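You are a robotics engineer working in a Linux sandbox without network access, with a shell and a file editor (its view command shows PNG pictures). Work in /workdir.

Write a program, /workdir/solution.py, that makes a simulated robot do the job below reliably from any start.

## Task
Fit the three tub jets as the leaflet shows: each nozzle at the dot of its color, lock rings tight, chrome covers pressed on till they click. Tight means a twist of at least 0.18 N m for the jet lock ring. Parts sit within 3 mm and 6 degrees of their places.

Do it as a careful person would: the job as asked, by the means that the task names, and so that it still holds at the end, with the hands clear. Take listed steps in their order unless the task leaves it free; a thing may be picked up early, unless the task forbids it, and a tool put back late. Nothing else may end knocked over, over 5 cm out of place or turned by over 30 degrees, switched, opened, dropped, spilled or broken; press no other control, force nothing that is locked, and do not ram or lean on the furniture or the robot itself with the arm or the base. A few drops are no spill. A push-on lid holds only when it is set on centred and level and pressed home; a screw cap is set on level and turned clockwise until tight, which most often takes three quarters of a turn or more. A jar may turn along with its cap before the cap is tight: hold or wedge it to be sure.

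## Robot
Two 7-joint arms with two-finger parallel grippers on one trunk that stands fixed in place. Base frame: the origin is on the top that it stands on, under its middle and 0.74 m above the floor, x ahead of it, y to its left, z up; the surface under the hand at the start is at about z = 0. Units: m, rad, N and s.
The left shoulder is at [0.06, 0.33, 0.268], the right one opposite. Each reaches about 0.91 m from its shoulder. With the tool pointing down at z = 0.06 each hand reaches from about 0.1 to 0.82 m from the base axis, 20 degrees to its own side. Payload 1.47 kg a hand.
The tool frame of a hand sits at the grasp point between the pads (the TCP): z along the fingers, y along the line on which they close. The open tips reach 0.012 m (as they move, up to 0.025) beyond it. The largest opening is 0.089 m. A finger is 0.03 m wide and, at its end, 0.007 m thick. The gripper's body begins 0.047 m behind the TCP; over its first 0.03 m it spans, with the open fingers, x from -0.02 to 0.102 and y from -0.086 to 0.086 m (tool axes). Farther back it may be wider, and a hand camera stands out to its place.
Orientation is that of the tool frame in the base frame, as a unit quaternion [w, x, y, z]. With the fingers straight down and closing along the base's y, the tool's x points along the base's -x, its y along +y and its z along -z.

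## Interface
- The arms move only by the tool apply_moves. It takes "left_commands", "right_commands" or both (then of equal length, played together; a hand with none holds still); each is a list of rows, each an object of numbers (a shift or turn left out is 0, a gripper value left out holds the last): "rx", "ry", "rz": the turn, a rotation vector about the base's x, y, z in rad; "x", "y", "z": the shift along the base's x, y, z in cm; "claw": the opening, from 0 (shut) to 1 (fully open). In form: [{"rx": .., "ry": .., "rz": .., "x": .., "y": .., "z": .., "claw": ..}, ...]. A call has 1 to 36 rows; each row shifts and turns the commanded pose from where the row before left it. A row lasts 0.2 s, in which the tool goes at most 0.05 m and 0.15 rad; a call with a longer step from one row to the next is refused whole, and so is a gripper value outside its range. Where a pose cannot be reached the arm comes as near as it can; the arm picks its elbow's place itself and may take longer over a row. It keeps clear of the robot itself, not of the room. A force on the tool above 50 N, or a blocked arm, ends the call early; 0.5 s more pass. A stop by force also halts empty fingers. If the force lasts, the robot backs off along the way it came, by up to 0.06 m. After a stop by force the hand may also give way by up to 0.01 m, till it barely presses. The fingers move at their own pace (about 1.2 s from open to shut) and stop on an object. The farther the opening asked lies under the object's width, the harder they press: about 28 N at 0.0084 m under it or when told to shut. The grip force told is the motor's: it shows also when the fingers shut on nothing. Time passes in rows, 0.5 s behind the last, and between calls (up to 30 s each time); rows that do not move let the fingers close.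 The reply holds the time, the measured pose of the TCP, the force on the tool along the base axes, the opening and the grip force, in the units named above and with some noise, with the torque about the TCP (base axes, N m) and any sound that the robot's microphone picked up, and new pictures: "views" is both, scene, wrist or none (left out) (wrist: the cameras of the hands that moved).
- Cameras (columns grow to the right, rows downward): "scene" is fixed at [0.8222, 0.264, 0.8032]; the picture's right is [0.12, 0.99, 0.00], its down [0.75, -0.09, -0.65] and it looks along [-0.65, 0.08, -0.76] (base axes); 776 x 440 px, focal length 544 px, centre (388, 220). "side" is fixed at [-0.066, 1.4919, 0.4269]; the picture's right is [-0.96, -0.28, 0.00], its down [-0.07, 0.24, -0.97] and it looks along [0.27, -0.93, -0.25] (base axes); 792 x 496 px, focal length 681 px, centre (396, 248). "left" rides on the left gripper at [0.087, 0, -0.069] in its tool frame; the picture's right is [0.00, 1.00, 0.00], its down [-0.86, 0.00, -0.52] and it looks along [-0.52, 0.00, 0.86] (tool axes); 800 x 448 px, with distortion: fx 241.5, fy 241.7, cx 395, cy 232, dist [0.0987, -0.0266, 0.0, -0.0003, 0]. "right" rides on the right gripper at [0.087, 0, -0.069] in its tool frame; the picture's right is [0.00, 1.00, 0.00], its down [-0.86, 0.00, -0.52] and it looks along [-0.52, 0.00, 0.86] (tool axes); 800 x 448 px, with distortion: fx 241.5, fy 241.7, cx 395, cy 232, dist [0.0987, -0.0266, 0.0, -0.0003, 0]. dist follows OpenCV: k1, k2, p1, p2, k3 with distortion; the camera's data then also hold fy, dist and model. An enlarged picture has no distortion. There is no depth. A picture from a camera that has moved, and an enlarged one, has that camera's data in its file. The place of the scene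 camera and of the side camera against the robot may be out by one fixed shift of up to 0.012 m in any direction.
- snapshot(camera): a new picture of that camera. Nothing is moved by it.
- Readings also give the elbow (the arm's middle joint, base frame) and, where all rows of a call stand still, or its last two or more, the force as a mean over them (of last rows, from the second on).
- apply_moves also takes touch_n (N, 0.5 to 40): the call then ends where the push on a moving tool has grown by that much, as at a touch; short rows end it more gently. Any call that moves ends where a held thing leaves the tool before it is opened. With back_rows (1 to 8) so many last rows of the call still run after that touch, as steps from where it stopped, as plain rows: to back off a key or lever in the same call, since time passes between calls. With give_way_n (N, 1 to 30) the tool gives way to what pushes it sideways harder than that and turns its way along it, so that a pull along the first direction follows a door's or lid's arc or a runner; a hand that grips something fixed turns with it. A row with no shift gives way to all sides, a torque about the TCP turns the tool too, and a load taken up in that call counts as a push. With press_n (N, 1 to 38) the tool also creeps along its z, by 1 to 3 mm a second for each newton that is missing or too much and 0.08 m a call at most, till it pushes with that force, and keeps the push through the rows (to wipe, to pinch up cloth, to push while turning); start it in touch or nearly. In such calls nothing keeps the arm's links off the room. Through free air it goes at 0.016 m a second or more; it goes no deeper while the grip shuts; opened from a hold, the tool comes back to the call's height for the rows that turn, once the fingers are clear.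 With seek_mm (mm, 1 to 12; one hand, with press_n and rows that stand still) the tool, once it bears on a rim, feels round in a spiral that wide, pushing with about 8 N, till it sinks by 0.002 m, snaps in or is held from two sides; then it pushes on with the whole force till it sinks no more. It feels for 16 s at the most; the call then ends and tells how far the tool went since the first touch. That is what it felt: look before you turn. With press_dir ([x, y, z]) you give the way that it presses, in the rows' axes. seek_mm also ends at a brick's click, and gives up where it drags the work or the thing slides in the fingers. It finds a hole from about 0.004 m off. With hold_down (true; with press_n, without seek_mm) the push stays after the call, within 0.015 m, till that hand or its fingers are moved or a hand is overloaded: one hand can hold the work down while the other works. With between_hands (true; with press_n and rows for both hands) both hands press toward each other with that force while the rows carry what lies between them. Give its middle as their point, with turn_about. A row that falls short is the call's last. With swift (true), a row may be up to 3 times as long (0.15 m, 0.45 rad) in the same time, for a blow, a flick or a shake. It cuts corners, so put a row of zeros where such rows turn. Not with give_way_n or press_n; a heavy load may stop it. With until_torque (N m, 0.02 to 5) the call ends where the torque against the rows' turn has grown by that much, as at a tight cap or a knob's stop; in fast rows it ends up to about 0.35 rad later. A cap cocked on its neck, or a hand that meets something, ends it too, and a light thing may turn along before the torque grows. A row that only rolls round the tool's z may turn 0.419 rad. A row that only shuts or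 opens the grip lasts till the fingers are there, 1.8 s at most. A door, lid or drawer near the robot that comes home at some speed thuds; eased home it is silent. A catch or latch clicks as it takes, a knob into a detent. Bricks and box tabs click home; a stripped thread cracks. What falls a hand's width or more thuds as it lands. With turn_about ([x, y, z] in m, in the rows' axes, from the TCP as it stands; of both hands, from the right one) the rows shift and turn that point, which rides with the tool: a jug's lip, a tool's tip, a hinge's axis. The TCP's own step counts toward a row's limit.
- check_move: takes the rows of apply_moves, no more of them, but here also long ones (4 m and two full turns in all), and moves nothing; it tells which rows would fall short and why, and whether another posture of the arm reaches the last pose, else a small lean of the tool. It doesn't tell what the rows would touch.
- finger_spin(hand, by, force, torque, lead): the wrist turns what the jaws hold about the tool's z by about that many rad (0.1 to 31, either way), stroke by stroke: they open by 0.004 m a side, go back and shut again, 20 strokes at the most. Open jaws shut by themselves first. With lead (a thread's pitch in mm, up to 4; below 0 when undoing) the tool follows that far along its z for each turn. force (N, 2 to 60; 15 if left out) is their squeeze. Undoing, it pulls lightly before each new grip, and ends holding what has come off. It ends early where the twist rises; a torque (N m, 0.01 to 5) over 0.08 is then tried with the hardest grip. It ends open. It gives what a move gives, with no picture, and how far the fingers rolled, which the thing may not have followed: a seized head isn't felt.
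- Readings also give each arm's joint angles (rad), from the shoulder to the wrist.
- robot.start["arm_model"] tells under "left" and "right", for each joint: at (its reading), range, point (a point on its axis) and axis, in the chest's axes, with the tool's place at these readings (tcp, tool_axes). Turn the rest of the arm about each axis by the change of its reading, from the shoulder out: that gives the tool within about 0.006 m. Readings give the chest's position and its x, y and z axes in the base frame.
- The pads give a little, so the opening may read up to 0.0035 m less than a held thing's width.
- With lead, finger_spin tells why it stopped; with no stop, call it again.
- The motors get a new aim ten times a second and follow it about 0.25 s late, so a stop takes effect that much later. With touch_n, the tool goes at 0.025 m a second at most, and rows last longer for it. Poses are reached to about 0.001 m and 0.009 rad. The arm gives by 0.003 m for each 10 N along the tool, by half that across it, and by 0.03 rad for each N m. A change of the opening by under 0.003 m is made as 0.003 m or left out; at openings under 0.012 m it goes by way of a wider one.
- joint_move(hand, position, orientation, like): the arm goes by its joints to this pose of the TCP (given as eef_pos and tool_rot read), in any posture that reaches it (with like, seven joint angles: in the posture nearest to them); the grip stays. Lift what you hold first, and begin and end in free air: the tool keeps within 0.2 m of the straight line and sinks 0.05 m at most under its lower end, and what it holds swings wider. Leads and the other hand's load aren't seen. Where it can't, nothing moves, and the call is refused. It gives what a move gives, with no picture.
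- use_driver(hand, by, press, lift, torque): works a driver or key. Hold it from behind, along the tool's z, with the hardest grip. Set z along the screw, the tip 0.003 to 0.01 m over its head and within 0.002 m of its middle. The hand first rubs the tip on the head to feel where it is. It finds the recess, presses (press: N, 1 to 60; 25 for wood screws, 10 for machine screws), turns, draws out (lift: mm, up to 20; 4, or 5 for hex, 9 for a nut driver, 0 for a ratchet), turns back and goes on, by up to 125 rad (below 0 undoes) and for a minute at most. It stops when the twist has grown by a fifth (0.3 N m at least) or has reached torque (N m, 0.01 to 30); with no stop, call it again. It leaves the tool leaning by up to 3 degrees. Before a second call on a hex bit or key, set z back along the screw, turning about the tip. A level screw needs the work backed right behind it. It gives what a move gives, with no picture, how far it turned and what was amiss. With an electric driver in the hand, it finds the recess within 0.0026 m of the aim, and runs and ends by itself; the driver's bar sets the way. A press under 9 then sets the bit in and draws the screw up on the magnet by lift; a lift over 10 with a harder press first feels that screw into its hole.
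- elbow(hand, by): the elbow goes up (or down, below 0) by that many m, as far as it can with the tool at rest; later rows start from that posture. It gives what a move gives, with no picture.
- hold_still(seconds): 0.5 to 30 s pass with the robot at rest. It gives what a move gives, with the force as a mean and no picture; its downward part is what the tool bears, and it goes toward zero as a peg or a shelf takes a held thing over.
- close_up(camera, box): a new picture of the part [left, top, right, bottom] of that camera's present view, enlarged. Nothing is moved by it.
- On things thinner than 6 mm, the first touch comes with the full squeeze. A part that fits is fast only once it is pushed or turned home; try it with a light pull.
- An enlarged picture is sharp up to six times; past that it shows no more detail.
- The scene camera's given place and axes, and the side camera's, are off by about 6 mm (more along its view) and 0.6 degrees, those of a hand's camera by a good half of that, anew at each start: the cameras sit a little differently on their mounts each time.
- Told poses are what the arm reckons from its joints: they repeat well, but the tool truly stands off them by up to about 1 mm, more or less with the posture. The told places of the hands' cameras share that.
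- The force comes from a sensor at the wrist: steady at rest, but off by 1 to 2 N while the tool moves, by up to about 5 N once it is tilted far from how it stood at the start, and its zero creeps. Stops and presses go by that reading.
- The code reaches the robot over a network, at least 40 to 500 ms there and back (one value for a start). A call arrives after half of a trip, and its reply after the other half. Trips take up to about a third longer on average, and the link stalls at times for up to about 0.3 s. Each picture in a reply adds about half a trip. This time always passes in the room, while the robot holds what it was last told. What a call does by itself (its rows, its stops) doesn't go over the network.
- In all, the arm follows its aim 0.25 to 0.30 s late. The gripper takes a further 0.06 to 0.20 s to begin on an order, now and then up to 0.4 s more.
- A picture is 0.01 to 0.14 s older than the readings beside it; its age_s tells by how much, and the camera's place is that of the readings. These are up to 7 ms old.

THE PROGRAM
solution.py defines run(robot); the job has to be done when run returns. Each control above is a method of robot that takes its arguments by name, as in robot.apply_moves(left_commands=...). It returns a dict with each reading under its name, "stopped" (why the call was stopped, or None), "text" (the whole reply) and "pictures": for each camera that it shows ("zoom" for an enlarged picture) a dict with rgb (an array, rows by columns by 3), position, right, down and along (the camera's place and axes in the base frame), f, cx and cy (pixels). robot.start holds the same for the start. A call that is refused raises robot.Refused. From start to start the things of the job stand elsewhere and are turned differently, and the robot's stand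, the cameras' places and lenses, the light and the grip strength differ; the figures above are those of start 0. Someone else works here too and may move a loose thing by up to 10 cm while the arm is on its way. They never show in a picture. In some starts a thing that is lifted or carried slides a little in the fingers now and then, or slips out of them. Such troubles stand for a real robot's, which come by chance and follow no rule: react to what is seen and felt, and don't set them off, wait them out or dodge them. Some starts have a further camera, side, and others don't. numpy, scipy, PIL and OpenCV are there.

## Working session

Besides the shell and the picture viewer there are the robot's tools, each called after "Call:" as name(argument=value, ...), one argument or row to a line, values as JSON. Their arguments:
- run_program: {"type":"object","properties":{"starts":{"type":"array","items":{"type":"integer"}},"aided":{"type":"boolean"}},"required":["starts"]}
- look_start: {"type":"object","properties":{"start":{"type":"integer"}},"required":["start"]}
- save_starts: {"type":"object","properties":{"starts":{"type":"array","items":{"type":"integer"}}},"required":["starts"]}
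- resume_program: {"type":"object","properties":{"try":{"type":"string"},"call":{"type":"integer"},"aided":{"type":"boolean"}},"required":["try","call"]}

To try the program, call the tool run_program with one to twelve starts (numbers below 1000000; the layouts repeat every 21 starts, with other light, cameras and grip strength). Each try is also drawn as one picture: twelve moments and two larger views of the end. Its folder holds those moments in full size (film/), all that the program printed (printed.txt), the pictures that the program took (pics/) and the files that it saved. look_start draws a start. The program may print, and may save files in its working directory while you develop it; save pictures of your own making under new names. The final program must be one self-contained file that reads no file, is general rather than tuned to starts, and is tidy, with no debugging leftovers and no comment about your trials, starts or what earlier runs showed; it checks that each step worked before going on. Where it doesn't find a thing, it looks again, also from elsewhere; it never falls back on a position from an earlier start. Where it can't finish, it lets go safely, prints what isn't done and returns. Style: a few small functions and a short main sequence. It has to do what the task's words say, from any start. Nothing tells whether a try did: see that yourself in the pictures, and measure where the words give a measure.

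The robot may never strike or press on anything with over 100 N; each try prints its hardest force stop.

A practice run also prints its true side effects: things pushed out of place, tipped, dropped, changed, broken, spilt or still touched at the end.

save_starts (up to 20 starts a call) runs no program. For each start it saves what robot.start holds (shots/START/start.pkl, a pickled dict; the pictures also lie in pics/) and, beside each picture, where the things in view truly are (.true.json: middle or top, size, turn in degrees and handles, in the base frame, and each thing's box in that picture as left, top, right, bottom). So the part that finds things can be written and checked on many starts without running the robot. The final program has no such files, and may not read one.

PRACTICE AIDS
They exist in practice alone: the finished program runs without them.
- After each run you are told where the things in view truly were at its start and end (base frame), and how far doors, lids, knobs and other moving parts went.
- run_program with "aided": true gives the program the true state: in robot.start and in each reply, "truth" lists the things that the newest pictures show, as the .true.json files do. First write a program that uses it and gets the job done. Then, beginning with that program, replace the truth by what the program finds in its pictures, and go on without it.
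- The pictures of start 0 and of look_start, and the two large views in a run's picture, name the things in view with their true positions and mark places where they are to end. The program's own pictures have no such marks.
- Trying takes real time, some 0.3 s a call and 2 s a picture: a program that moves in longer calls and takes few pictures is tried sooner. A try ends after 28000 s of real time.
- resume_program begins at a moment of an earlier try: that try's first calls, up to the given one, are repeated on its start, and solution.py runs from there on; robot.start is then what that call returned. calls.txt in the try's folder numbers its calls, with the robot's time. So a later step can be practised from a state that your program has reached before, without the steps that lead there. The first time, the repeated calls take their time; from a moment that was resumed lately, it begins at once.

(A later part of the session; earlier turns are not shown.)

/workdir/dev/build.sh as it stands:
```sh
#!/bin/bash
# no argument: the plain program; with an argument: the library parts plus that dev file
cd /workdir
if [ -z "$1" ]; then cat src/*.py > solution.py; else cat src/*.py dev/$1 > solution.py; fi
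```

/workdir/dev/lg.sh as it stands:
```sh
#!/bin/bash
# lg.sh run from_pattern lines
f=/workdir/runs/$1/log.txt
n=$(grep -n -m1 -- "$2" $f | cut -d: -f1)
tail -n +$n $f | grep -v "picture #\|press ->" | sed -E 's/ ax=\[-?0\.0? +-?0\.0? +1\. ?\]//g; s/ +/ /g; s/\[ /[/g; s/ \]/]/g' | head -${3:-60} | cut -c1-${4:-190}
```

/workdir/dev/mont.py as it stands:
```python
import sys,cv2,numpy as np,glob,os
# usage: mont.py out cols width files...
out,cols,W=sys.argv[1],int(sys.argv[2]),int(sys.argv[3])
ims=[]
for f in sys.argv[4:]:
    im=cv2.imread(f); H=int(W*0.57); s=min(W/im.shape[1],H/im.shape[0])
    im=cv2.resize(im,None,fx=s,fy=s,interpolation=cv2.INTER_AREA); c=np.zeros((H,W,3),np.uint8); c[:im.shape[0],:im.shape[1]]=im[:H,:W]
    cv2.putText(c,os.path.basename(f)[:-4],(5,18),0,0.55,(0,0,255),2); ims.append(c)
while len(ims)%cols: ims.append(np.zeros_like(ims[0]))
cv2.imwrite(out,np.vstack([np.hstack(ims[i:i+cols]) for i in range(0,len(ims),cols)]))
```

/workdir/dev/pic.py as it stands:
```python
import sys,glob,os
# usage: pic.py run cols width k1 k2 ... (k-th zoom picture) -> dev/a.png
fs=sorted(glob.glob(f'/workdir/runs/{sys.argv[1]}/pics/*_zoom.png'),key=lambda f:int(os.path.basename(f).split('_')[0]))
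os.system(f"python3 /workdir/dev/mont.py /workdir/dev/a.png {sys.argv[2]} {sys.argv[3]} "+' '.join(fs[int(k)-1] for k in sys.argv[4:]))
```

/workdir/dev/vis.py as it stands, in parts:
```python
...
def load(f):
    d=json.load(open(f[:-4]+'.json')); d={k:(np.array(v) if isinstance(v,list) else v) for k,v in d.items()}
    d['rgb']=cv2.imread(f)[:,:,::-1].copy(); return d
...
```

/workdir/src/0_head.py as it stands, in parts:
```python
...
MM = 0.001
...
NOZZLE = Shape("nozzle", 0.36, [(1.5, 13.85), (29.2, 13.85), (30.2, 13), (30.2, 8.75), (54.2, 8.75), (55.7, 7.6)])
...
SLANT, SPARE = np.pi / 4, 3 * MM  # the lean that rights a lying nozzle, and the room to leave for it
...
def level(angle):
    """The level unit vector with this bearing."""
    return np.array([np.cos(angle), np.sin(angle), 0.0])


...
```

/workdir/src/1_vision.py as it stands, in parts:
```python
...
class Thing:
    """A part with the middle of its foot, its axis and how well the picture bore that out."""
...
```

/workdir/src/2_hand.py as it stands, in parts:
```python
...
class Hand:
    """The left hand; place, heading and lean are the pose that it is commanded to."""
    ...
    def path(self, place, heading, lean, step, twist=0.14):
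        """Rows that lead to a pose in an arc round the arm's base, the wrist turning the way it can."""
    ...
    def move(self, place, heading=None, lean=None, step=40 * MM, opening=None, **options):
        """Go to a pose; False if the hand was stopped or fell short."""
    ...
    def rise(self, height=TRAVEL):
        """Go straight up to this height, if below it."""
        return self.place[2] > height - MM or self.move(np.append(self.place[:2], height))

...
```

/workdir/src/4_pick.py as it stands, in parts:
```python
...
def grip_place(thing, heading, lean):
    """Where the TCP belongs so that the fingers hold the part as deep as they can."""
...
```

```bash
cd /workdir && for s in 1 3 6; do echo == $s; dev/lg.sh 021_start$s "mount .* gasket" 400 | grep -A9 "set_on [a-z]* <gasket" | grep -v "socket\|in_hand\|^--\|set_on ->\|put_down\|take\|scan\|best_grip" | cut -c1-170 | head -42; done
```

```text
== 1
127 [213.7] set_on grey <gasket [213.4 134.7 14.4] s=0.68 bar=0.01> -0.3000
133 [223.3] apply 3 p=[259.9 253.4 108.4] w=0.0336 ff=0.0 F=[0.4, 0.3, 0.3] Tz=0.0 row 9: the held thing left the tool 
134 [224.3] apply p=[260. 253.3 108.6] w=0.0336 ff=0.0 F=[0.4, 0.1, 0.3] Tz=-0.01 
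135 [224.3] fit <gasket [248.3 243.5 97.4] ax=[-0.02 -0.02 1.] s=0.11> moved [-5.7 -5.7 12.1]
137 [228.1] apply 3 p=[259.6 252.8 94.8] w=0.0336 ff=0.2 F=[0.0, 0.4, 1.4] Tz=0.01 row 7: touch 
138 [230.4] apply ease p=[260. 253. 94.5] w=0.034 ff=1.1 F=[-1.4, 0.4, 6.7] Tz=0.02 
139 [232.2] apply p=[259.9 253. 94.5] w=0.0576 ff=0.0 F=[0.5, 0.3, 0.8] Tz=0.0 
154 [252.8] set_on grey <gasket [302.9 135.1 14.] s=0.69 bar=0.02> -0.3000
170 [278.1] apply 3 p=[309.6 133.4 37.8] w=0.0348 ff=2.7 F=[0.4, 0.5, 0.1] Tz=0.03 row 15: touch 
171 [279.5] apply p=[309.6 133.4 37.9] w=0.0576 ff=0.1 F=[0.4, 0.5, 0.2] Tz=0.03 
182 [294.7] set_on grey <gasket [302.9 135.2 14.2] s=0.68 bar=0.02> -0.3000
198 [320.0] apply 3 p=[309.8 133. 38.1] w=0.0348 ff=2.8 F=[0.2, 0.4, -0.1] Tz=0.02 row 15: touch 
199 [321.4] apply p=[309.9 133.1 38.] w=0.0576 ff=0.1 F=[0.4, 0.6, -0.1] Tz=0.03 
210 [336.8] set_on grey <gasket [302.5 135.3 14.1] s=0.69 bar=0.02> -0.3000
226 [361.7] apply 3 p=[309.7 135.3 37.2] w=0.0344 ff=2.6 F=[-0.3, 0.8, 0.6] Tz=0.03 row 15: touch 
227 [363.1] apply p=[309.7 135.4 37.2] w=0.0584 ff=0.2 F=[-0.3, 0.8, 0.8] Tz=0.03 
238 [378.9] set_on yellow <gasket [302.6 135. 14.2] s=0.70 bar=0.02> -0.3000
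244 [389.6] apply 3 p=[257.3 356.5 108.2] w=0.0484 ff=27.7 F=[0.4, 0.8, 0.7] Tz=0.0 
245 [390.7] apply p=[257.4 356.5 108.2] w=0.0484 ff=28.2 F=[0.4, 0.9, 0.5] Tz=0.0 
246 [390.7] fit <gasket [255.1 355.9 88.8] ax=[-0.02 -0.04 1.] s=0.25> moved [1. 5.9 3.8] err [1. 5.8 4.2] tilt 6
248 [394.6] apply 3 p=[256.6 350.9 95.5] w=0.0484 ff=28.0 F=[0.0, 0.8, 1.3] Tz=0.0 row 6: touch 
249 [397.0] apply ease p=[256.6 350.9 95.5] w=0.0484 ff=28.4 F=[0.4, 0.7, 6.2] Tz=0.0 
250 [398.3] apply 3 p=[257. 350.7 95.3] w=0.0484 ff=28.4 F=[0.8, 0.6, 1.2] Tz=0.01 row 2: touch 
251 [400.7] apply ease p=[256.9 350.8 95.2] w=0.0484 ff=28.1 F=[1.1, 1.0, 6.0] Tz=-0.01 
269 [427.2] set_on yellow <gasket [257.8 50. 14.2] s=0.74 bar=-0.03> 0
281 [446.3] apply 3 p=[250.1 343.8 105.1] w=0.0488 ff=28.0 F=[0.8, 0.1, 0.2] Tz=0.0 
282 [447.3] apply p=[250.2 343.8 105.2] w=0.0496 ff=28.4 F=[0.8, 0.2, 0.5] Tz=0.0 
283 [447.3] fit <gasket [250.4 343.6 86.9] ax=[0. 0.01 1.] s=0.66> moved [0.2 -0.2 1.6] err [0.4 -0.3 0.3] tilt 0
285 [450.9] apply 3 p=[250. 344.7 95.3] w=0.0496 ff=28.6 F=[0.7, 0.3, 1.3] Tz=-0.02 row 5: touch 
286 [453.3] apply ease p=[250.1 344.7 95.] w=0.0496 ff=28.5 F=[0.5, 0.5, 5.2] Tz=-0.01 
== 3
186 [360.2] set_on grey <gasket [215. 36.5 14.2] s=0.60 bar=0.01> -0.3000
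192 [370.6] apply 3 p=[260.3 151.3 108.] w=0.0344 ff=0.0 F=[0.1, 0.0, -1.1] Tz=-0.01 row 9: the held thing left the tool 
193 [371.8] apply p=[260.2 151.3 108.1] w=0.0344 ff=0.0 F=[-0.1, -0.2, -1.2] Tz=-0.02 
194 [371.8] fit <gasket [245.4 148.9 96.7] ax=[-0.02 -0. 1.] s=0.08> moved [-7.8 -0.7 11.8]
196 [376.1] apply 3 p=[260.2 151.4 99.8] w=0.0344 ff=0.2 F=[0.2, 0.0, -0.8] Tz=0.0 row 4: touch 
197 [378.9] apply ease p=[261.5 151. 93.8] w=0.0344 ff=0.0 F=[0.0, 0.6, 5.4] Tz=0.01 
198 [381.1] apply p=[261.4 151. 93.8] w=0.0585 ff=0.0 F=[0.3, 0.0, -1.4] Tz=-0.01 
220 [417.9] set_on blue <gasket [303.7 34.7 14.] s=0.60 bar=0.01> -0.3000
226 [429.7] apply 3 p=[256.9 357. 107.5] w=0.0336 ff=0.2 F=[-0.2, 0.0, -1.1] Tz=-0.01 row 9: the held thing left the tool 
227 [431.0] apply p=[256.9 357. 107.4] w=0.0336 ff=0.0 F=[0.1, -0.1, -0.8] Tz=-0.02 
228 [431.0] fit <gasket [258.1 356.8 72.9] ax=[0.03 0.06 1.] s=0.11> moved [4.4 6.2 -11.2] err [9.1 1.9 6.3] tilt 24
230 [435.7] apply 3 p=[257.4 357.2 94.6] w=0.0336 ff=0.0 F=[-0.1, 0.2, -0.7] Tz=0.0 row 7: touch 
231 [438.4] apply ease p=[257.3 357.5 93.8] w=0.0339 ff=1.3 F=[-0.1, -0.5, 4.8] Tz=-0.01 
232 [440.1] apply p=[256.3 357.2 91.6] w=0.0577 ff=0.1 F=[-0.1, 0.1, -0.7] Tz=-0.01 
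247 [466.5] set_on blue <gasket [258.5 -50.2 14.1] s=0.70 bar=-0.02> 0
263 [501.7] apply 3 p=[259.1 -50. 34.3] w=0.0347 ff=2.5 F=[-0.1, 0.0, 0.1] Tz=-0.01 row 15: touch 
264 [503.3] apply p=[259.1 -50. 34.3] w=0.0577 ff=0.0 F=[-0.3, 0.4, -0.1] Tz=-0.01 
275 [522.4] set_on blue <gasket [259.2 -50.1 13.9] s=0.70 bar=-0.02> 0
291 [557.2] apply 3 p=[259. -49.9 34.5] w=0.0347 ff=2.8 F=[-0.1, 0.2, -0.4] Tz=-0.01 row 15: touch 
292 [559.1] apply p=[259.1 -49.8 34.5] w=0.0577 ff=0.1 F=[0.1, 0.4, -0.4] Tz=-0.01 
303 [578.0] set_on blue <gasket [259.5 -50.1 14.1] s=0.69 bar=-0.02> 0
319 [613.5] apply 3 p=[259.5 -50.1 34.3] w=0.0347 ff=2.9 F=[-0.1, 0.0, 0.1] Tz=-0.01 row 15: touch 
320 [615.2] apply p=[259.4 -50.2 34.3] w=0.0577 ff=0.1 F=[-0.2, 0.0, 0.1] Tz=-0.01 
== 6
204 [227.2] set_on yellow <gasket [214. 134.4 14.5] s=0.61 bar=-0.00> -0.3000
210 [235.8] apply 3 p=[257.2 356.5 107.6] w=0.0336 ff=0.0 F=[-0.3, -0.3, 0.2] Tz=0.01 
211 [236.5] apply p=[257.4 356.5 107.8] w=0.0336 ff=0.0 F=[-0.3, -0.3, 0.1] Tz=0.01 
212 [236.5] fit <gasket [250.6 342.8 80.1] ax=[0.04 0.08 1.] s=0.12> moved [-3.6 -7.3 -4.5] err [4.6 -6. 13.5] tilt 24
214 [239.6] apply 3 p=[256.7 356.5 94.] w=0.0336 ff=0.9 F=[-0.7, 0.2, -0.1] Tz=0.0 row 7: touch 
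215 [241.7] apply ease p=[257.4 357.8 91.] w=0.0343 ff=2.5 F=[-0.9, 0.3, 5.3] Tz=-0.01 
216 [243.3] apply p=[257.3 357.9 90.9] w=0.0576 ff=0.1 F=[-0.1, 0.0, 0.0] Tz=0.01 
231 [260.3] set_on yellow <gasket [303.8 134.6 14.4] s=0.61 bar=0.00> -0.3000
247 [284.3] apply 3 p=[310.7 132.7 38.2] w=0.0348 ff=2.9 F=[-0.3, 0.1, 0.2] Tz=0.0 row 15: touch 
248 [285.5] apply p=[310.7 132.7 38.2] w=0.0576 ff=0.1 F=[-0.3, 0.2, 0.3] Tz=0.01 
320 [353.6] set_on grey <gasket [258.2 49.6 14.] s=0.67 bar=-0.02> 0
326 [361.6] apply 3 p=[253.3 249.6 104.8] w=0.0487 ff=27.4 F=[-0.6, 0.1, 0.1] Tz=0.0 
327 [362.4] apply p=[253.3 249.5 104.9] w=0.0497 ff=27.8 F=[-0.7, 0.2, 0.2] Tz=0.0 
328 [362.4] fit <gasket [253.5 249.5 86.5] s=0.64> moved [0.2 0. 1.5] err [0.5 -0.5 -0.1] tilt 0
330 [365.6] apply 3 p=[253.2 249.4 87.9] w=0.0497 ff=28.0 F=[-0.3, 0.0, 0.9] Tz=0.0 row 8: touch 
331 [367.8] apply ease p=[253.1 249.6 87.8] w=0.0497 ff=28.2 F=[0.5, -0.9, 4.3] Tz=0.01 
332 [369.4] apply p=[253. 249.6 87.7] w=0.0583 ff=0.1 F=[-0.3, 0.1, 0.4] Tz=0.0 
```

```bash
cd /workdir && for s in 0 1 3 6; do echo == $s; grep -h "fit <stem" runs/021_start$s/log.txt | sed -E 's/ +/ /g' | cut -c1-120; done; dev/lg.sh 021_start6 "mount blue nozzle" 34; echo; dev/lg.sh 021_start3 "mount yellow nozzle" 24
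```

```text
== 0
 52 [ 98.1] fit <stem [254.1 249.9 70.2] ax=[-0. 0. 1.] s=0.56> moved [ 0.4 0.2 -2.8]
 56 [ 102.1] fit <stem [254.1 250. 70.7] ax=[-0. 0. 1.] s=0.58> moved [ 0.4 0.3 -2.3]
 82 [ 143.1] fit <stem [254.5 350.5 70.7] ax=[-0.01 0. 1. ] s=0.59> moved [ 0.5 0.8 -2.3]
 84 [ 144.7] fit <stem [254.4 350.6 70.7] ax=[-0.01 -0. 1. ] s=0.59> moved [ 0.5 0.8 -2.3]
110 [ 186.7] fit <stem [254. 448.1 63.8] ax=[-0. -0.12 0.99] s=0.47> moved [ 0.2 -2.1 -9.2]
118 [ 196.1] fit <stem [254.2 449.7 69.1] ax=[0.01 0.01 1. ] s=0.62> moved [ 0.4 -0.5 -3.9]
== 1
 50 [ 96.6] fit <stem [253.7 250.1 70.2] ax=[-0. -0. 1.] s=0.59> moved [ 1. 0.1 -2.8]
 54 [ 100.8] fit <stem [253.4 249.9 70.6] ax=[0.01 0. 1. ] s=0.60> moved [ 0.7 -0.1 -2.4]
 76 [ 137.2] fit <stem [253.1 350.3 70. ] ax=[ 0. -0.01 1. ] s=0.59> moved [ 0.2 0.4 -3. ]
 80 [ 141.3] fit <stem [253.5 350.4 70.8] ax=[0. 0. 1.] s=0.63> moved [ 0.6 0.5 -2.2]
106 [ 183.2] fit <stem [252.8 451. 70.5] ax=[ 0. -0. 1.] s=0.63> moved [-0. 1.2 -2.5]
108 [ 184.9] fit <stem [252.7 450.6 70.9] ax=[0. 0. 1.] s=0.62> moved [-0.1 0.9 -2.1]
116 [ 195.7] fit <stem [252.6 450.6 70.3] ax=[ 0. -0. 1.] s=0.67> moved [-0.1 0.9 -2.7]
== 3
 54 [ 116.8] fit <stem [253.9 149.8 70.6] ax=[0. 0. 1.] s=0.56> moved [ 0.5 -0.1 -2.4]
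 56 [ 119.2] fit <stem [253.8 149.7 70.5] ax=[0.01 0. 1. ] s=0.56> moved [ 0.4 -0.2 -2.5]
 80 [ 166.8] fit <stem [253.2 350.6 69.7] ax=[-0. -0. 1.] s=0.61> moved [ 0.2 0.6 -3.3]
 84 [ 172.1] fit <stem [253.5 350.6 70.3] ax=[-0. 0. 1.] s=0.65> moved [ 0.4 0.6 -2.7]
== 6
 50 [ 83.1] fit <stem [253.4 448.5 65.9] ax=[ 0.02 -0.12 0.99] s=0.47> moved [ 0.1 -1.3 -7.1]
 57 [ 90.1] fit <stem [253.3 451.1 67.4] ax=[-0.01 -0.14 0.99] s=0.49> moved [-0. 1.3 -5.6]
 65 [ 97.7] fit <stem [253.2 450.1 66.2] ax=[-0.02 -0.11 0.99] s=0.46> moved [-0.1 0.3 -6.8]
 73 [ 105.0] fit <stem [253.2 448.8 64.1] ax=[ 0. -0.12 0.99] s=0.46> moved [-0.1 -1. -8.9]
 81 [ 112.2] fit <stem [253.1 451.1 67.1] ax=[-0.01 -0.14 0.99] s=0.49> moved [-0.2 1.3 -5.9]
135 [ 147.3] fit <stem [253.6 350.7 70.8] ax=[-0. 0. 1.] s=0.59> moved [ 0.4 0.9 -2.2]
143 [ 155.8] fit <stem [252.5 349.5 69.6] ax=[0.03 0.02 1. ] s=0.51> moved [-0.7 -0.3 -3.4]
167 [ 188.4] fit <stem [253.8 249.9 70.7] ax=[-0. 0. 1.] s=0.56> moved [ 0.5 0.3 -2.3]
169 [ 189.6] fit <stem [253.8 249.9 70.8] ax=[0. 0. 1.] s=0.57> moved [ 0.5 0.3 -2.2]
177 [ 198.1] fit <stem [254.1 249.7 71.1] ax=[0. 0. 1.] s=0.56> moved [ 0.7 0.1 -1.9]
185 [ 206.0] fit <stem [254.2 249.6 71. ] ax=[0. 0.01 1. ] s=0.58> moved [ 0.8 -0.1 -2. ]
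193 [ 213.8] fit <stem [254. 249.5 70.8] ax=[-0. 0. 1.] s=0.57> moved [ 0.6 -0.1 -2.2]
 29 [50.2] mount blue nozzle
 31 [56.4] scan 1.2s <nozzle blue [195.4 656.1 8.5] s=0.55> <nozzle grey [196.2 563.7 7.3] s=0.49>
 32 [56.4] best_grip -> (1.2217, 0)
 32 [56.4] take <nozzle blue [195.4 656.1 8.5] s=0.55> 1.2217 0
 35 [60.1] fit <nozzle blue [195.5 656. 7.6] s=0.63> moved [0. -0.1 -0.9] err [0.5 0. 0.5] tilt 0
 37 [63.8] apply 5 p=[195.3 655.9 65.9] w=0.036 ff=0.0 F=[-0.2, 0.2, 0.2] Tz=0.01 
 38 [65.1] apply p=[195.3 655.9 65.9] w=0.0175 ff=28.3 F=[-0.2, 0.0, 0.0] Tz=0.0 
 39 [66.3] take -> <nozzle blue [195.5 656. 7.6] s=0.63>
 39 [66.3] set_on blue <nozzle blue [195.5 656. 7.6] s=0.63> 0
 43 [70.6] fit <socket [253.3 449.8 69.] s=0.83> moved [-0.4 0.2 0.]
 44 [70.6] fit <nozzle [252.9 408.9 114.] s=0.44> moved [-0.3 -0.4 -0.8] err [-0.1 -0.2 -0.2] tilt 0
 44 [70.6] in_hand -> [-0.3 -0.4 -58.8]
 46 [78.2] apply 3 p=[253.9 450.3 97.8] w=0.0175 ff=27.8 F=[-0.3, -0.1, 0.4] Tz=0.01 row 28: touch 
 47 [80.3] apply ease p=[253.8 450.4 97.8] w=0.0175 ff=28.2 F=[-1.2, -1.9, 7.4] Tz=0.01 
 47 [80.3] set_on -> True
 48 [82.1] apply p=[253.8 450.3 97.8] w=0.0365 ff=0.0 F=[-0.2, 0.3, 0.2] Tz=0.01 
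 49 [83.1] MOVE [253.8 450.4 135.] -> False
 50 [83.1] fit <stem [253.4 448.5 65.9] ax=[0.02 -0.12 0.99] s=0.47> moved [0.1 -1.3 -7.1]
 50 [83.1] press <socket [253.3 449.8 69.] s=0.88> <stem [253.4 448.5 65.9] ax=[0.02 -0.12 0.99] s=0.47> 0.0000 8 1.0000
 51 [84.6] apply p=[252.2 449. 133.2] w=0.0 ff=20.2 F=[-0.3, 0.0, 0.1] Tz=0.0 
 53 [87.2] apply 8 p=[253.6 449.8 119.5] w=0.0 ff=20.3 F=[-0.2, 0.1, 0.4] Tz=0.01 row 5: touch 
 57 [90.1] fit <stem [253.3 451.1 67.4] ax=[-0.01 -0.14 0.99] s=0.49> moved [-0. 1.3 -5.6]
 57 [90.1] press <socket [253.3 449.8 69.] s=0.88> <stem [253.3 451.1 67.4] ax=[-0.01 -0.14 0.99] s=0.49> 0.0000 8 1.0000
 58 [91.0] apply p=[252.6 424.9 135.2] w=0.0 ff=19.7 F=[-0.1, 0.2, 0.0] Tz=0.01 
 61 [94.8] apply 8 p=[253.3 450.3 119.5] w=0.0 ff=20.5 F=[-0.2, 0.1, 0.6] Tz=0.0 row 6: touch 
 65 [97.7] fit <stem [253.2 450.1 66.2] ax=[-0.02 -0.11 0.99] s=0.46> moved [-0.1 0.3 -6.8]
 65 [97.7] press <socket [253.3 449.8 69.] s=0.88> <stem [253.2 450.1 66.2] ax=[-0.02 -0.11 0.99] s=0.46> 0.0000 8 1.0000
 66 [98.6] apply p=[252.7 424.5 134.8] w=0.0 ff=20.2 F=[-0.3, 0.3, 0.1] Tz=0.01 
 69 [102.2] apply 8 p=[253.9 449.2 119.4] w=0.0 ff=20.6 F=[-0.2, -0.3, 0.6] Tz=0.01 row 5: touch 
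 73 [105.0] fit <stem [253.2 448.8 64.1] ax=[0. -0.12 0.99] s=0.46> moved [-0.1 -1. -8.9]
 73 [105.0] press <socket [253.3 449.8 69.] s=0.88> <stem [253.2 448.8 64.1] ax=[0. -0.12 0.99] s=0.46> 0.0000 8 1.0000
 74 [105.9] apply p=[252.4 425.1 134.9] w=0.0 ff=20.4 F=[-0.2, 0.4, 0.2] Tz=0.0 
 77 [109.3] apply 8 p=[254. 450.4 119.5] w=0.0 ff=20.5 F=[-0.3, -0.1, 0.9] Tz=0.01 row 5: touch 
 81 [112.2] fit <stem [253.1 451.1 67.1] ax=[-0.01 -0.14 0.99] s=0.49> moved [-0.2 1.3 -5.9]

 84 [172.1] mount yellow nozzle
 87 [176.9] scan 1.1s <nozzle yellow [138.3 504.1 21.5] ax=[-1. -0.09 0.] s=0.46>
 87 [176.9] stand_up <nozzle yellow [138.3 504.1 21.5] ax=[-1. -0.09 0.] s=0.46>
 88 [176.9] best_grip -> None
 89 [176.9] best_grip -> (0.0938, 0)
 89 [176.9] take <nozzle yellow [138.3 504.1 21.5] ax=[-1. -0.09 0.] s=0.46> 0.0938 0
 92 [184.9] fit <nozzle yellow [136.9 501.4 13.5] ax=[-1. -0.09 0.] s=0.66> moved [-1.5 -2.7 -8.] err [-0.9 -0.1 -0.5] tilt 90
 94 [190.1] apply 5 p=[90.6 499.5 39.6] w=0.0364 ff=0.0 F=[-0.2, 0.0, 0.3] Tz=0.0 
 94 [190.1] take -> None
 94 [190.1] stand_up -> None
 97 [195.2] scan 1.3s <nozzle yellow [138.1 503.9 21.6] ax=[-1. -0.09 0.] s=0.45>
 97 [195.2] stand_up <nozzle yellow [138.1 503.9 21.6] ax=[-1. -0.09 0.] s=0.45>
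 98 [195.2] best_grip -> None
 99 [195.2] best_grip -> (0.0948, 0)
 99 [195.2] take <nozzle yellow [138.1 503.9 21.6] ax=[-1. -0.09 0.] s=0.45> 0.0948 0
102 [203.4] fit <nozzle yellow [136.9 501.7 13.9] ax=[-1. -0.09 0.] s=0.65> moved [-1.2 -2.1 -7.8] err [-0.8 0.2 -0.1] tilt 90
104 [208.7] apply 5 p=[91.1 499.5 36.2] w=0.0364 ff=0.0 F=[-0.4, 0.2, 0.2] Tz=0.01 
104 [208.7] take -> None
104 [208.7] stand_up -> None
107 [214.0] scan 1.1s <nozzle yellow [136.4 501. 12.1] ax=[-1. -0.09 0.] s=0.49>
107 [214.0] stand_up <nozzle yellow [136.4 501. 12.1] ax=[-1. -0.09 0.] s=0.49>
108 [214.0] best_grip -> None
110 [214.0] best_grip -> None
110 [214.0] stand_up -> None
```

```bash
cd /workdir && dev/lg.sh 021_start3 "mount grey lock" 62; echo; dev/lg.sh 021_start6 "mount grey cover" 30
```

```text
320 [615.2] mount grey lock ring
323 [621.5] scan 1.2s <lock ring [403.1 415.1 8.] s=0.83> <lock ring [443.2 497.7 7.6] s=0.78> <lock ring [373.9 330.5 8.1] s=0.77>
324 [621.5] best_grip -> (0.0000, 0)
324 [621.5] take <lock ring [373.9 330.5 8.1] s=0.77> 0.0000 0
327 [627.8] fit <lock ring [374.3 330. 7.5] s=0.72> moved [0.4 -0.5 -0.6] err [0.3 0. -0.2] tilt 0
329 [632.8] apply 5 p=[374.8 330.7 33.6] w=0.0577 ff=0.2 F=[0.0, 0.3, 0.4] Tz=-0.02 
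330 [635.1] apply p=[374.6 330.6 33.7] w=0.0476 ff=26.7 F=[0.2, 0.1, 0.3] Tz=-0.02 
331 [636.7] take -> <lock ring [374.3 330. 7.5] s=0.72>
331 [636.7] set_on grey <lock ring [374.3 330. 7.5] s=0.72> 0
335 [642.8] fit <socket [253.8 148.7 69.] s=0.44> moved [1.3 -1.6 0.]
336 [642.8] fit <lock ring [214.3 139.8 114.6] ax=[-0.01 -0. 1.] s=0.57> moved [0.2 -0.3 -0.5] err [0.3 -0.2 -0.1] tilt 0
336 [642.8] in_hand -> [0.2 -0.3 -26.2]
338 [650.7] apply 3 p=[254.1 149. 95.] w=0.0473 ff=26.3 F=[0.3, -3.1, -1.8] Tz=-0.02 row 17: touch 
339 [653.3] apply ease p=[254. 148.9 95.1] w=0.0473 ff=26.0 F=[2.0, 0.2, 4.6] Tz=0.0 
339 [653.3] set_on -> True
340 [655.4] apply p=[254. 148.9 95.] w=0.0585 ff=0.1 F=[0.0, -0.1, 0.1] Tz=-0.02 
344 [660.0] fit <lock ring [253.8 148.9 68.5] ax=[-0.01 0. 1.] s=0.52> moved [-0. 0.1 3.] err [0.7 -0.1 0.8] tilt 0
344 [660.0] screw_ring <socket [253.8 148.7 69.] s=0.47> <lock ring [253.8 148.9 68.5] ax=[-0.01 0. 1.] s=0.52> 0
347 [739.9] finge p=[254. 148.8 90.2] w=0.07 ff=0.0 F=[0.6, 0.2, -0.1] Tz=-0.02 the twist at the wrist rose to the torque asked for {'fingers rolled': 18.902, 'strokes': 8}
347 [739.9] screw_ring -> True
351 [747.5] fit <lock ring [254.2 148.7 62.9] ax=[-0.01 0. 1.] s=0.45> moved [0.4 -0.1 -2.6] err [1.1 -0.3 1.2] tilt 0
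351 [747.5] mount -> True
351 [747.5] mount grey cover
354 [752.7] scan 1.4s <cover [424.1 178.3 7.7] s=0.51> <cover [375. 90.1 7.2] s=0.51>
355 [752.7] best_grip -> (5.5851, 0)
355 [752.7] take <cover [375. 90.1 7.2] s=0.51> 5.5851 0
358 [758.8] fit <cover [375.2 89.9 6.9] s=0.49> moved [0.2 -0.2 -0.4] err [0.2 -0.1 -0.7] tilt 0
360 [764.4] apply 5 p=[375.6 89.8 31.] w=0.07 ff=0.1 F=[0.4, 0.4, 0.2] Tz=-0.01 
361 [766.7] apply p=[375.6 89.7 31.2] w=0.0552 ff=27.6 F=[0.5, -0.1, 0.3] Tz=-0.02 
362 [768.5] take -> <cover [375.2 89.9 6.9] s=0.49>
362 [768.5] set_on grey <cover [375.2 89.9 6.9] s=0.49> 0
366 [774.1] fit <lock ring [253.8 148.5 61.5] s=0.42> moved [-0.5 -0.2 0.] err [0.8 -0.5 -0.2] tilt 0
367 [774.1] fit <cover [214.5 138.2 114.6] ax=[0.02 0. 1.] s=0.51> moved [-0.9 -0.2 -0.5] err [-0.3 0.3 -0.9] tilt 0
367 [774.1] in_hand -> [-0.9 -0.2 -24.9]
369 [782.8] apply 3 p=[254.4 149.1 85.6] w=0.0552 ff=27.5 F=[0.4, -0.2, -0.2] Tz=-0.02 row 20: touch 
370 [785.7] apply ease p=[254.6 148.9 82.6] w=0.0552 ff=28.0 F=[-1.6, 0.5, 6.6] Tz=-0.02 
370 [785.7] set_on -> True
371 [787.8] apply p=[254.5 148.9 82.7] w=0.0692 ff=0.0 F=[0.3, -0.1, -0.1] Tz=-0.02 
372 [789.4] MOVE [254.6 148.9 135.] -> False
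373 [789.4] fit <cover [253.6 148.5 58.1] ax=[0.01 -0. 1.] s=0.57> moved [-0.1 0. -3.4] err [-0.3 -0.5 -0.5] tilt 0
373 [789.4] press <lock ring [253.8 148.5 61.5] s=0.00> <cover [253.6 148.5 58.1] ax=[0.01 -0. 1.] s=0.57> 0.0230 30 1
374 [792.4] apply p=[253.1 149.9 131.9] w=0.0232 ff=0.1 F=[0.3, 0.3, -0.3] Tz=-0.03 
376 [797.2] apply 30 p=[254.4 147.9 109.4] w=0.0269 ff=1.3 F=[1.1, -0.3, 0.4] Tz=-0.02 row 12: touch {'heard': 'snap'}
380 [801.6] fit <cover [253.5 148.5 56.8] ax=[0.01 0. 1.] s=0.59> moved [-0.2 -0. -4.7] err [-0.4 -0.5 -0.7] tilt 0
380 [801.6] mount -> True
381 [804.3] end cpu 37

383 [510.6] mount grey cover
386 [513.9] scan 1.8s <cover [403.4 279.6 6.5] s=0.54> <cover [403.2 189.6 6.6] s=0.50>
387 [513.9] best_grip -> (6.1087, 0)
387 [513.9] take <cover [403.4 279.6 6.5] s=0.54> 6.1087 0
390 [518.4] fit <cover [403. 279.5 7.2] s=0.52> moved [-0.5 -0.1 0.7] err [-0. -0.5 -0.3] tilt 0
392 [522.3] apply 5 p=[403.2 279.5 31.2] w=0.0696 ff=0.0 F=[-0.6, 0.1, 0.1] Tz=0.01 
393 [524.0] apply p=[403.2 279.4 31.3] w=0.0569 ff=26.9 F=[-0.6, 0.1, 0.4] Tz=0.01 
394 [525.2] take -> <cover [403. 279.5 7.2] s=0.52>
394 [525.2] set_on grey <cover [403. 279.5 7.2] s=0.52> 0
398 [529.1] fit <lock ring [254.1 249.5 61.5] s=0.31> moved [-0. 0.2 0.] err [0.1 0.5 -0.2] tilt 0
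401 [532.2] sockets 0.3s {blue:<socket [253.7 449. 69.] s=0.52>, yellow:<socket [246.9 352.3 69.] s=0.31>, grey:<socket [246.9 245.8 69.] s=0.28>}
404 [535.3] fit <socket [251.7 244.2 69.] s=0.22> moved [0.8 0.4 0.]
407 [538.4] sockets 0.1s {grey:<socket [246.9 246. 69.] s=0.28>, yellow:<socket [246.5 352.4 69.] s=0.35>, blue:<socket [252.1 457.6 69.] s=0.24>}
407 [538.4] set_on -> False
407 [538.4] put_down <cover [403. 279.5 7.2] s=0.52> 6.1087 0
410 [545.6] apply 3 p=[403.2 279.5 31.2] w=0.0569 ff=27.2 F=[-0.6, 0.2, 0.3] Tz=0.01 row 16: touch 
411 [546.7] apply p=[403.1 279.5 31.2] w=0.0689 ff=0.1 F=[-0.6, 0.2, 0.1] Tz=0.0 
411 [546.7] put_down -> None
414 [549.5] scan 1.4s <cover [403.3 279.3 7.1] s=0.53> <cover [403.2 189.5 7.3] s=0.49>
415 [549.5] best_grip -> (6.1087, 0)
415 [549.5] take <cover [403.3 279.3 7.1] s=0.53> 6.1087 0
418 [553.6] fit <cover [403.3 279.6 7.5] s=0.52> moved [0. 0.3 0.3] err [0.3 -0.4 -0.1] tilt 0
420 [557.5] apply 5 p=[403.3 279.3 32.1] w=0.0689 ff=0.0 F=[-0.8, 0.3, 0.1] Tz=0.01 
421 [559.4] apply p=[403.2 279.2 32.2] w=0.0569 ff=26.9 F=[-0.6, 0.2, 0.4] Tz=0.01 
422 [560.5] take -> <cover [403.3 279.6 7.5] s=0.52>
422 [560.5] set_on grey <cover [403.3 279.6 7.5] s=0.52> 0
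426 [564.4] fit <socket [246.9 247.8 69.] s=0.23> moved [0. -0.2 0.]
429 [567.5] sockets 0.1s {}
431 [570.5] sockets 0.1s {}
433 [572.9] sockets 0.1s {}
```

```bash
cd /workdir
python3 - <<'EOF'
import pickle,numpy as np
d=pickle.load(open('/workdir/shots/3/start.pkl','rb'))
for k,v in d['arm_model']['left'].items(): print(k,np.round(v,3).tolist())
import json,glob
for s in range(21):
    f=glob.glob(f'/workdir/shots/{s}/**/*scene*.true.json',recursive=True)
    T={}
    for g in glob.glob(f'/workdir/shots/{s}/**/*.true.json',recursive=True):
        t=json.load(open(g)); t=t['things'] if isinstance(t,dict) else t
        for q in t:
            if 'nozzle' in q['name']: T[q['name'][:4]]=(q['centre'],q.get('tilt'))
    print(s,' '.join(f"{k}{v[0][:2]}{'L' if v[1] else ''} rho={np.hypot(v[0][0]-.06,v[0][1]-.33):.3f}" for k,v in T.items() if np.hypot(v[0][0]-.06,v[0][1]-.33)<0.21 or v[1]))
EOF
sed -n 90,95p runs/021_start3/calls.txt
```

```text
at [-0.594, -0.587, 0.271, 2.33, 0.151, 1.383, 2.748]
range [[-3.054, 3.054], [-2.025, 2.059], [-3.054, 3.054], [-0.052, 3.159], [-3.054, 3.054], [-1.658, 3.107], [-3.054, 3.054]]
point [[0.06, 0.33, 0.0], [0.06, 0.33, 0.0], [-0.074, 0.239, 0.244], [-0.032, 0.251, 0.272], [0.296, 0.375, 0.284], [0.296, 0.375, 0.284], [0.367, 0.405, 0.187]]
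axis [[0.0, 0.0, -1.0], [-0.56, 0.828, 0.0], [0.459, 0.31, -0.832], [-0.355, 0.923, 0.148], [-0.907, -0.378, 0.186], [-0.385, 0.923, 0.0], [-0.0, -0.0, 1.0]]
90 183.1 s apply_moves
91 184.9 s apply_moves
92 185.4 s close_up
93 187.2 s apply_moves
94 190.1 s apply_moves
95 192.1 s apply_movesTraceback (most recent call last):
  File "<stdin>", line 3, in <module>
    return _wrapfunc(a, 'round', decimals=decimals, out=out)
    return _wrapit(obj, method, *args, **kwds)
    result = getattr(arr, method)(*args, **kwds)
numpy._core._exceptions._UFuncOutputCastingError: Cannot cast ufunc 'multiply' output from dtype('float64') to dtype('bool') with casting rule 'same_kind'
```

```bash
cd /workdir && python3 - <<'EOF'
import pickle,numpy as np
d=pickle.load(open('/workdir/shots/3/start.pkl','rb'))
print({k:v for k,v in d['arm_model']['left'].items() if k not in('at','range','point','axis')})
import json,glob
for s in range(21):
    T={}
    for g in glob.glob(f'/workdir/shots/{s}/**/*.true.json',recursive=True):
        t=json.load(open(g)); t=t['things'] if isinstance(t,dict) else t
        for q in t:
            if 'nozzle' in q['name']: T[q['name'][:4]]=(q['centre'],q.get('tilt'),q['yaw'])
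    print(s,' '.join(f"{k}{v[0][:2]}{'L%d'%v[2] if v[1] else ''} rho={np.hypot(v[0][0]-.06,v[0][1]-.33):.3f}" for k,v in T.items() if np.hypot(v[0][0]-.06,v[0][1]-.33)<0.21 or v[1]),end=' | ')
EOF
cat > dev/x3.py <<'EOF'

def run(robot):
    robot.start = robot.hold_still(seconds=0.5) | {'pictures': robot.snapshot(camera='left')['pictures'], 'arm_model': {'left': {'point': [[0.06,0.33,0]]}}}
    hand = Hand(robot); hand.lean = 0; h = hand.heading
    out = open('log.txt','w')
    def show(tag):
        r = hand.reading
        print(tag, np.round(hand.tcp*1000,1), 'q', r['left_joint angles'], 'elbow', r['left_elbow'], r['left_force'], r['text'][:300].replace('\n',' ') if tag=='down' else '', file=out, flush=True)
    show('start')
    thing = Thing(NOZZLE, np.array([.1375,.5014,.0139]), -level(0.094))
    def checks():
        for heading, lean in ((0.094,0),(0.094,0.3),(0.094,-0.3),(0.094,SLANT),(0.094+np.pi,0)):
            rows = hand.path(grip_place(thing,heading,lean), heading, lean, step=60*MM, twist=0.4)
            print(heading, lean, robot.check_move(left_commands=rows)['text'][:420].replace('\n',' '), file=out, flush=True)
    checks()
    hand.move(grip_place(thing,0.094,0), 0.094, 0, step=4*MM); show('down')
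    hand.rise(0.1)
    for by in (0.05,-0.1):
        hand.reading = robot.elbow(hand='left', by=by); show(f'elbow {by}')
        hand.move(grip_place(thing,0.094,0), 0.094, 0, step=10*MM); show('down')
        hand.rise(0.1)
EOF
dev/build.sh x3.py
```

```text
{'slides': [False, False, False, False, False, False, False], 'tcp': [0.3667, 0.4046, 0.0368], 'tool_axes': [[-1.0, -0.0012, -0.0003], [-0.0012, 1.0, 0.0005], [0.0003, 0.0005, -1.0]]}
0  | 1 yell[0.116, 0.491] rho=0.170 | 2  | 3 yell[0.11, 0.499]L-85 rho=0.176 | 4  | 5  | 6 yell[0.108, 0.438] rho=0.118 | 7 yell[0.162, 0.489] rho=0.189 grey[0.211, 0.467] rho=0.204 | 8  | 9  | 10  | 11  | 12 yell[0.109, 0.53] rho=0.206 | 13  | 14 yell[0.107, 0.585]L-93 rho=0.259 | 15 yell[0.2, 0.477] rho=0.203 | 16  | 17  | 18  | 19 blue[0.276, 0.751]L-5 rho=0.473 yell[0.117, 0.508]L-92 rho=0.187 | 20  | 
```

Call:
resume_program(
  try="021_start3",
  call=93,
)

```text
start 3: the program ran to its end; ended at 209 s after 15 calls; force stops 0; side effects: none; picture: runs/022_start3/film.png
truly, at the start (base frame, m): blue jet nozzle middle [0.268, 0.575, 0.035], turned -179.0 degrees; jet gasket middle [0.213, 0.035, 0.017], turned -90.0 degrees; yellow jet nozzle middle [0.11, 0.499, 0.014], turned -85.0 degrees; jet gasket middle [0.258, -0.05, 0.017], turned -90.0 degrees; grey jet nozzle middle [0.265, 0.501, 0.035], turned 9.0 degrees; jet gasket middle [0.303, 0.035, 0.017], turned -90.0 degrees; jet lock ring middle [0.443, 0.498, 0.015], turned 42.0 degrees; chrome jet cover middle [0.424, 0.179, 0.021], turned -139.0 degrees; jet lock ring middle [0.403, 0.415, 0.015], turned -90.0 degrees; chrome jet cover middle [0.375, 0.09, 0.021], turned 170.0 degrees; jet lock ring middle [0.374, 0.33, 0.015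], turned -111.0 degrees; chrome jet cover middle [0.436, -0.002, 0.021], turned -111.0 degrees; jet panel middle [0.253, 0.25, 0.039], turned -90.0 degrees; tub jets board middle [0.328, 0.25, 0.007], turned -90.0 degrees; tub jets leaflet middle [0.6, 0.25, 0.133], turned -90.0 degrees
truly, at the end (base frame, m): blue jet nozzle middle [0.253, 0.35, 0.067], turned -165.0 degrees; jet gasket middle [0.213, 0.035, 0.017], turned -90.0 degrees; yellow jet nozzle middle [0.11, 0.499, 0.014], turned -85.0 degrees; jet gasket middle [0.258, -0.05, 0.017], turned -90.0 degrees; grey jet nozzle middle [0.253, 0.15, 0.067], turned -16.0 degrees; jet gasket middle [0.303, 0.035, 0.017], turned -90.0 degrees; jet lock ring middle [0.443, 0.498, 0.015], turned 42.0 degrees; chrome jet cover middle [0.424, 0.179, 0.021], turned -139.0 degrees; jet lock ring middle [0.403, 0.415, 0.015], turned -90.0 degrees; chrome jet cover middle [0.375, 0.09, 0.021], turned 170.0 degrees; jet lock ring middle [0.374, 0.33, 0.015], turned -111.0 degrees; chrome jet cover middle [0.436, -0.002, 0.021], turned -111.0 degrees; jet panel middle [0.253, 0.25, 0.039], turned -90.0 degrees; teal pajama top middle [0.31, -0.328, 0.022], its own corners (two of the hem, then the upper outer ends) [[0.333, -0.379, 0.003], [0.304, -0.324, 0.002], [0.372, -0.296, 0.001], [0.195, -0.372, 0.002]], the middle of its top edge [0.275, -0.283, 0.002], 22% lying open; tub jets board middle [0.328, 0.25, 0.007], turned -90.0 degrees; folded pajama top middle [0.577, -0.364, 0.031], turned 1.0 degrees
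```

```bash
cd /workdir && cat runs/022_start3/log.txt
```

```text
start [ 90.2 497.2  69.9] q [-0.618, -1.696, -1.23, 3.15, -1.229, 1.689, -0.518] elbow [-0.207, 0.201, 0.249] [-0.5, 0.0, 0.2] 
0.094 0 left hand would fall short: row 1 (row 1: joint 2, 4 at its end (1 is at the shoulder); short by 0.021 m and 0.0 rad; another posture of the arm reaches the last pose)
0.094 0.3 left hand would fall short: row 1 (row 1: joint 2, 4 at its end (1 is at the shoulder); short by 0.031 m and 0.227 rad; another posture of the arm reaches the last pose)
0.094 -0.3 every row is in reach
0.094 0.7853981633974483 left hand would fall short: row 1, 2 (row 1: joint 2, 4 at its end (1 is at the shoulder); short by 0.013 m and 0.227 rad; another posture of the arm reaches the last pose)
3.235592653589793 0 left hand would fall short: row 7, 8 (row 7: joint 4 at its end (1 is at the shoulder); short by 0.003 m and 0.07 rad; another posture of the arm reaches the last pose)
down [ 90.6 499.   40. ] q [-0.613, -1.957, -1.571, 3.163, -1.562, 1.962, -0.497] elbow [-0.1921, 0.217, 0.158] [0.0, 0.0, 0.1] clock: 195.0 left_eef_pos: [0.0906, 0.499, 0.04] left_tool_rot: [0.001, 0.999, 0.045, -0.002] left_force: [0.0, 0.0, 0.1] left_ft_torque: [0.0, -0.01, 0.0] left_grip_width: 0.0364 left_finger_force: 0.0 left_joint angles: [-0.613, -1.957, -1.571, 3.163, -1.562, 1.962, -0.497] left_elbow: [-0.1921, 0
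elbow 0.05 [ 90.4 499.8 100.5] q [-0.518, -1.688, -1.045, 3.086, -1.052, 1.719, -0.476] elbow [-0.2179, 0.2241, 0.2599] [-0.3, -0.3, -0.2] 
down [ 91.1 498.9  37. ] q [-0.614, -1.93, -1.585, 3.163, -1.574, 1.936, -0.49] elbow [-0.1941, 0.2151, 0.164] [-0.1, -0.4, 0.3] clock: 200.8 left_eef_pos: [0.0911, 0.4989, 0.037] left_tool_rot: [0.003, 0.999, 0.05, -0.002] left_force: [-0.1, -0.4, 0.3] left_ft_torque: [0.06, -0.02, -0.01] left_grip_width: 0.0364 left_finger_force: 0.0 left_joint angles: [-0.614, -1.93, -1.585, 3.163, -1.574, 1.936, -0.49] left_elbow: [-0.194
elbow -0.1 [ 90.9 499.3  99.7] q [-0.436, -1.82, -1.094, 3.072, -1.108, 1.855, -0.4] elbow [-0.2221, 0.2501, 0.219] [-0.3, 0.2, 0.2] 
down [ 91.2 499.1  37.2] q [-0.616, -1.927, -1.583, 3.163, -1.571, 1.932, -0.501] elbow [-0.1939, 0.2139, 0.1649] [0.2, 0.1, 0.0] clock: 207.2 left_eef_pos: [0.0912, 0.4991, 0.0372] left_tool_rot: [0.003, 0.999, 0.046, -0.002] left_force: [0.2, 0.1, 0.0] left_ft_torque: [-0.02, 0.01, 0.0] left_grip_width: 0.0364 left_finger_force: 0.1 left_joint angles: [-0.616, -1.927, -1.583, 3.163, -1.571, 1.932, -0.501] left_elbow: [-0.193
```

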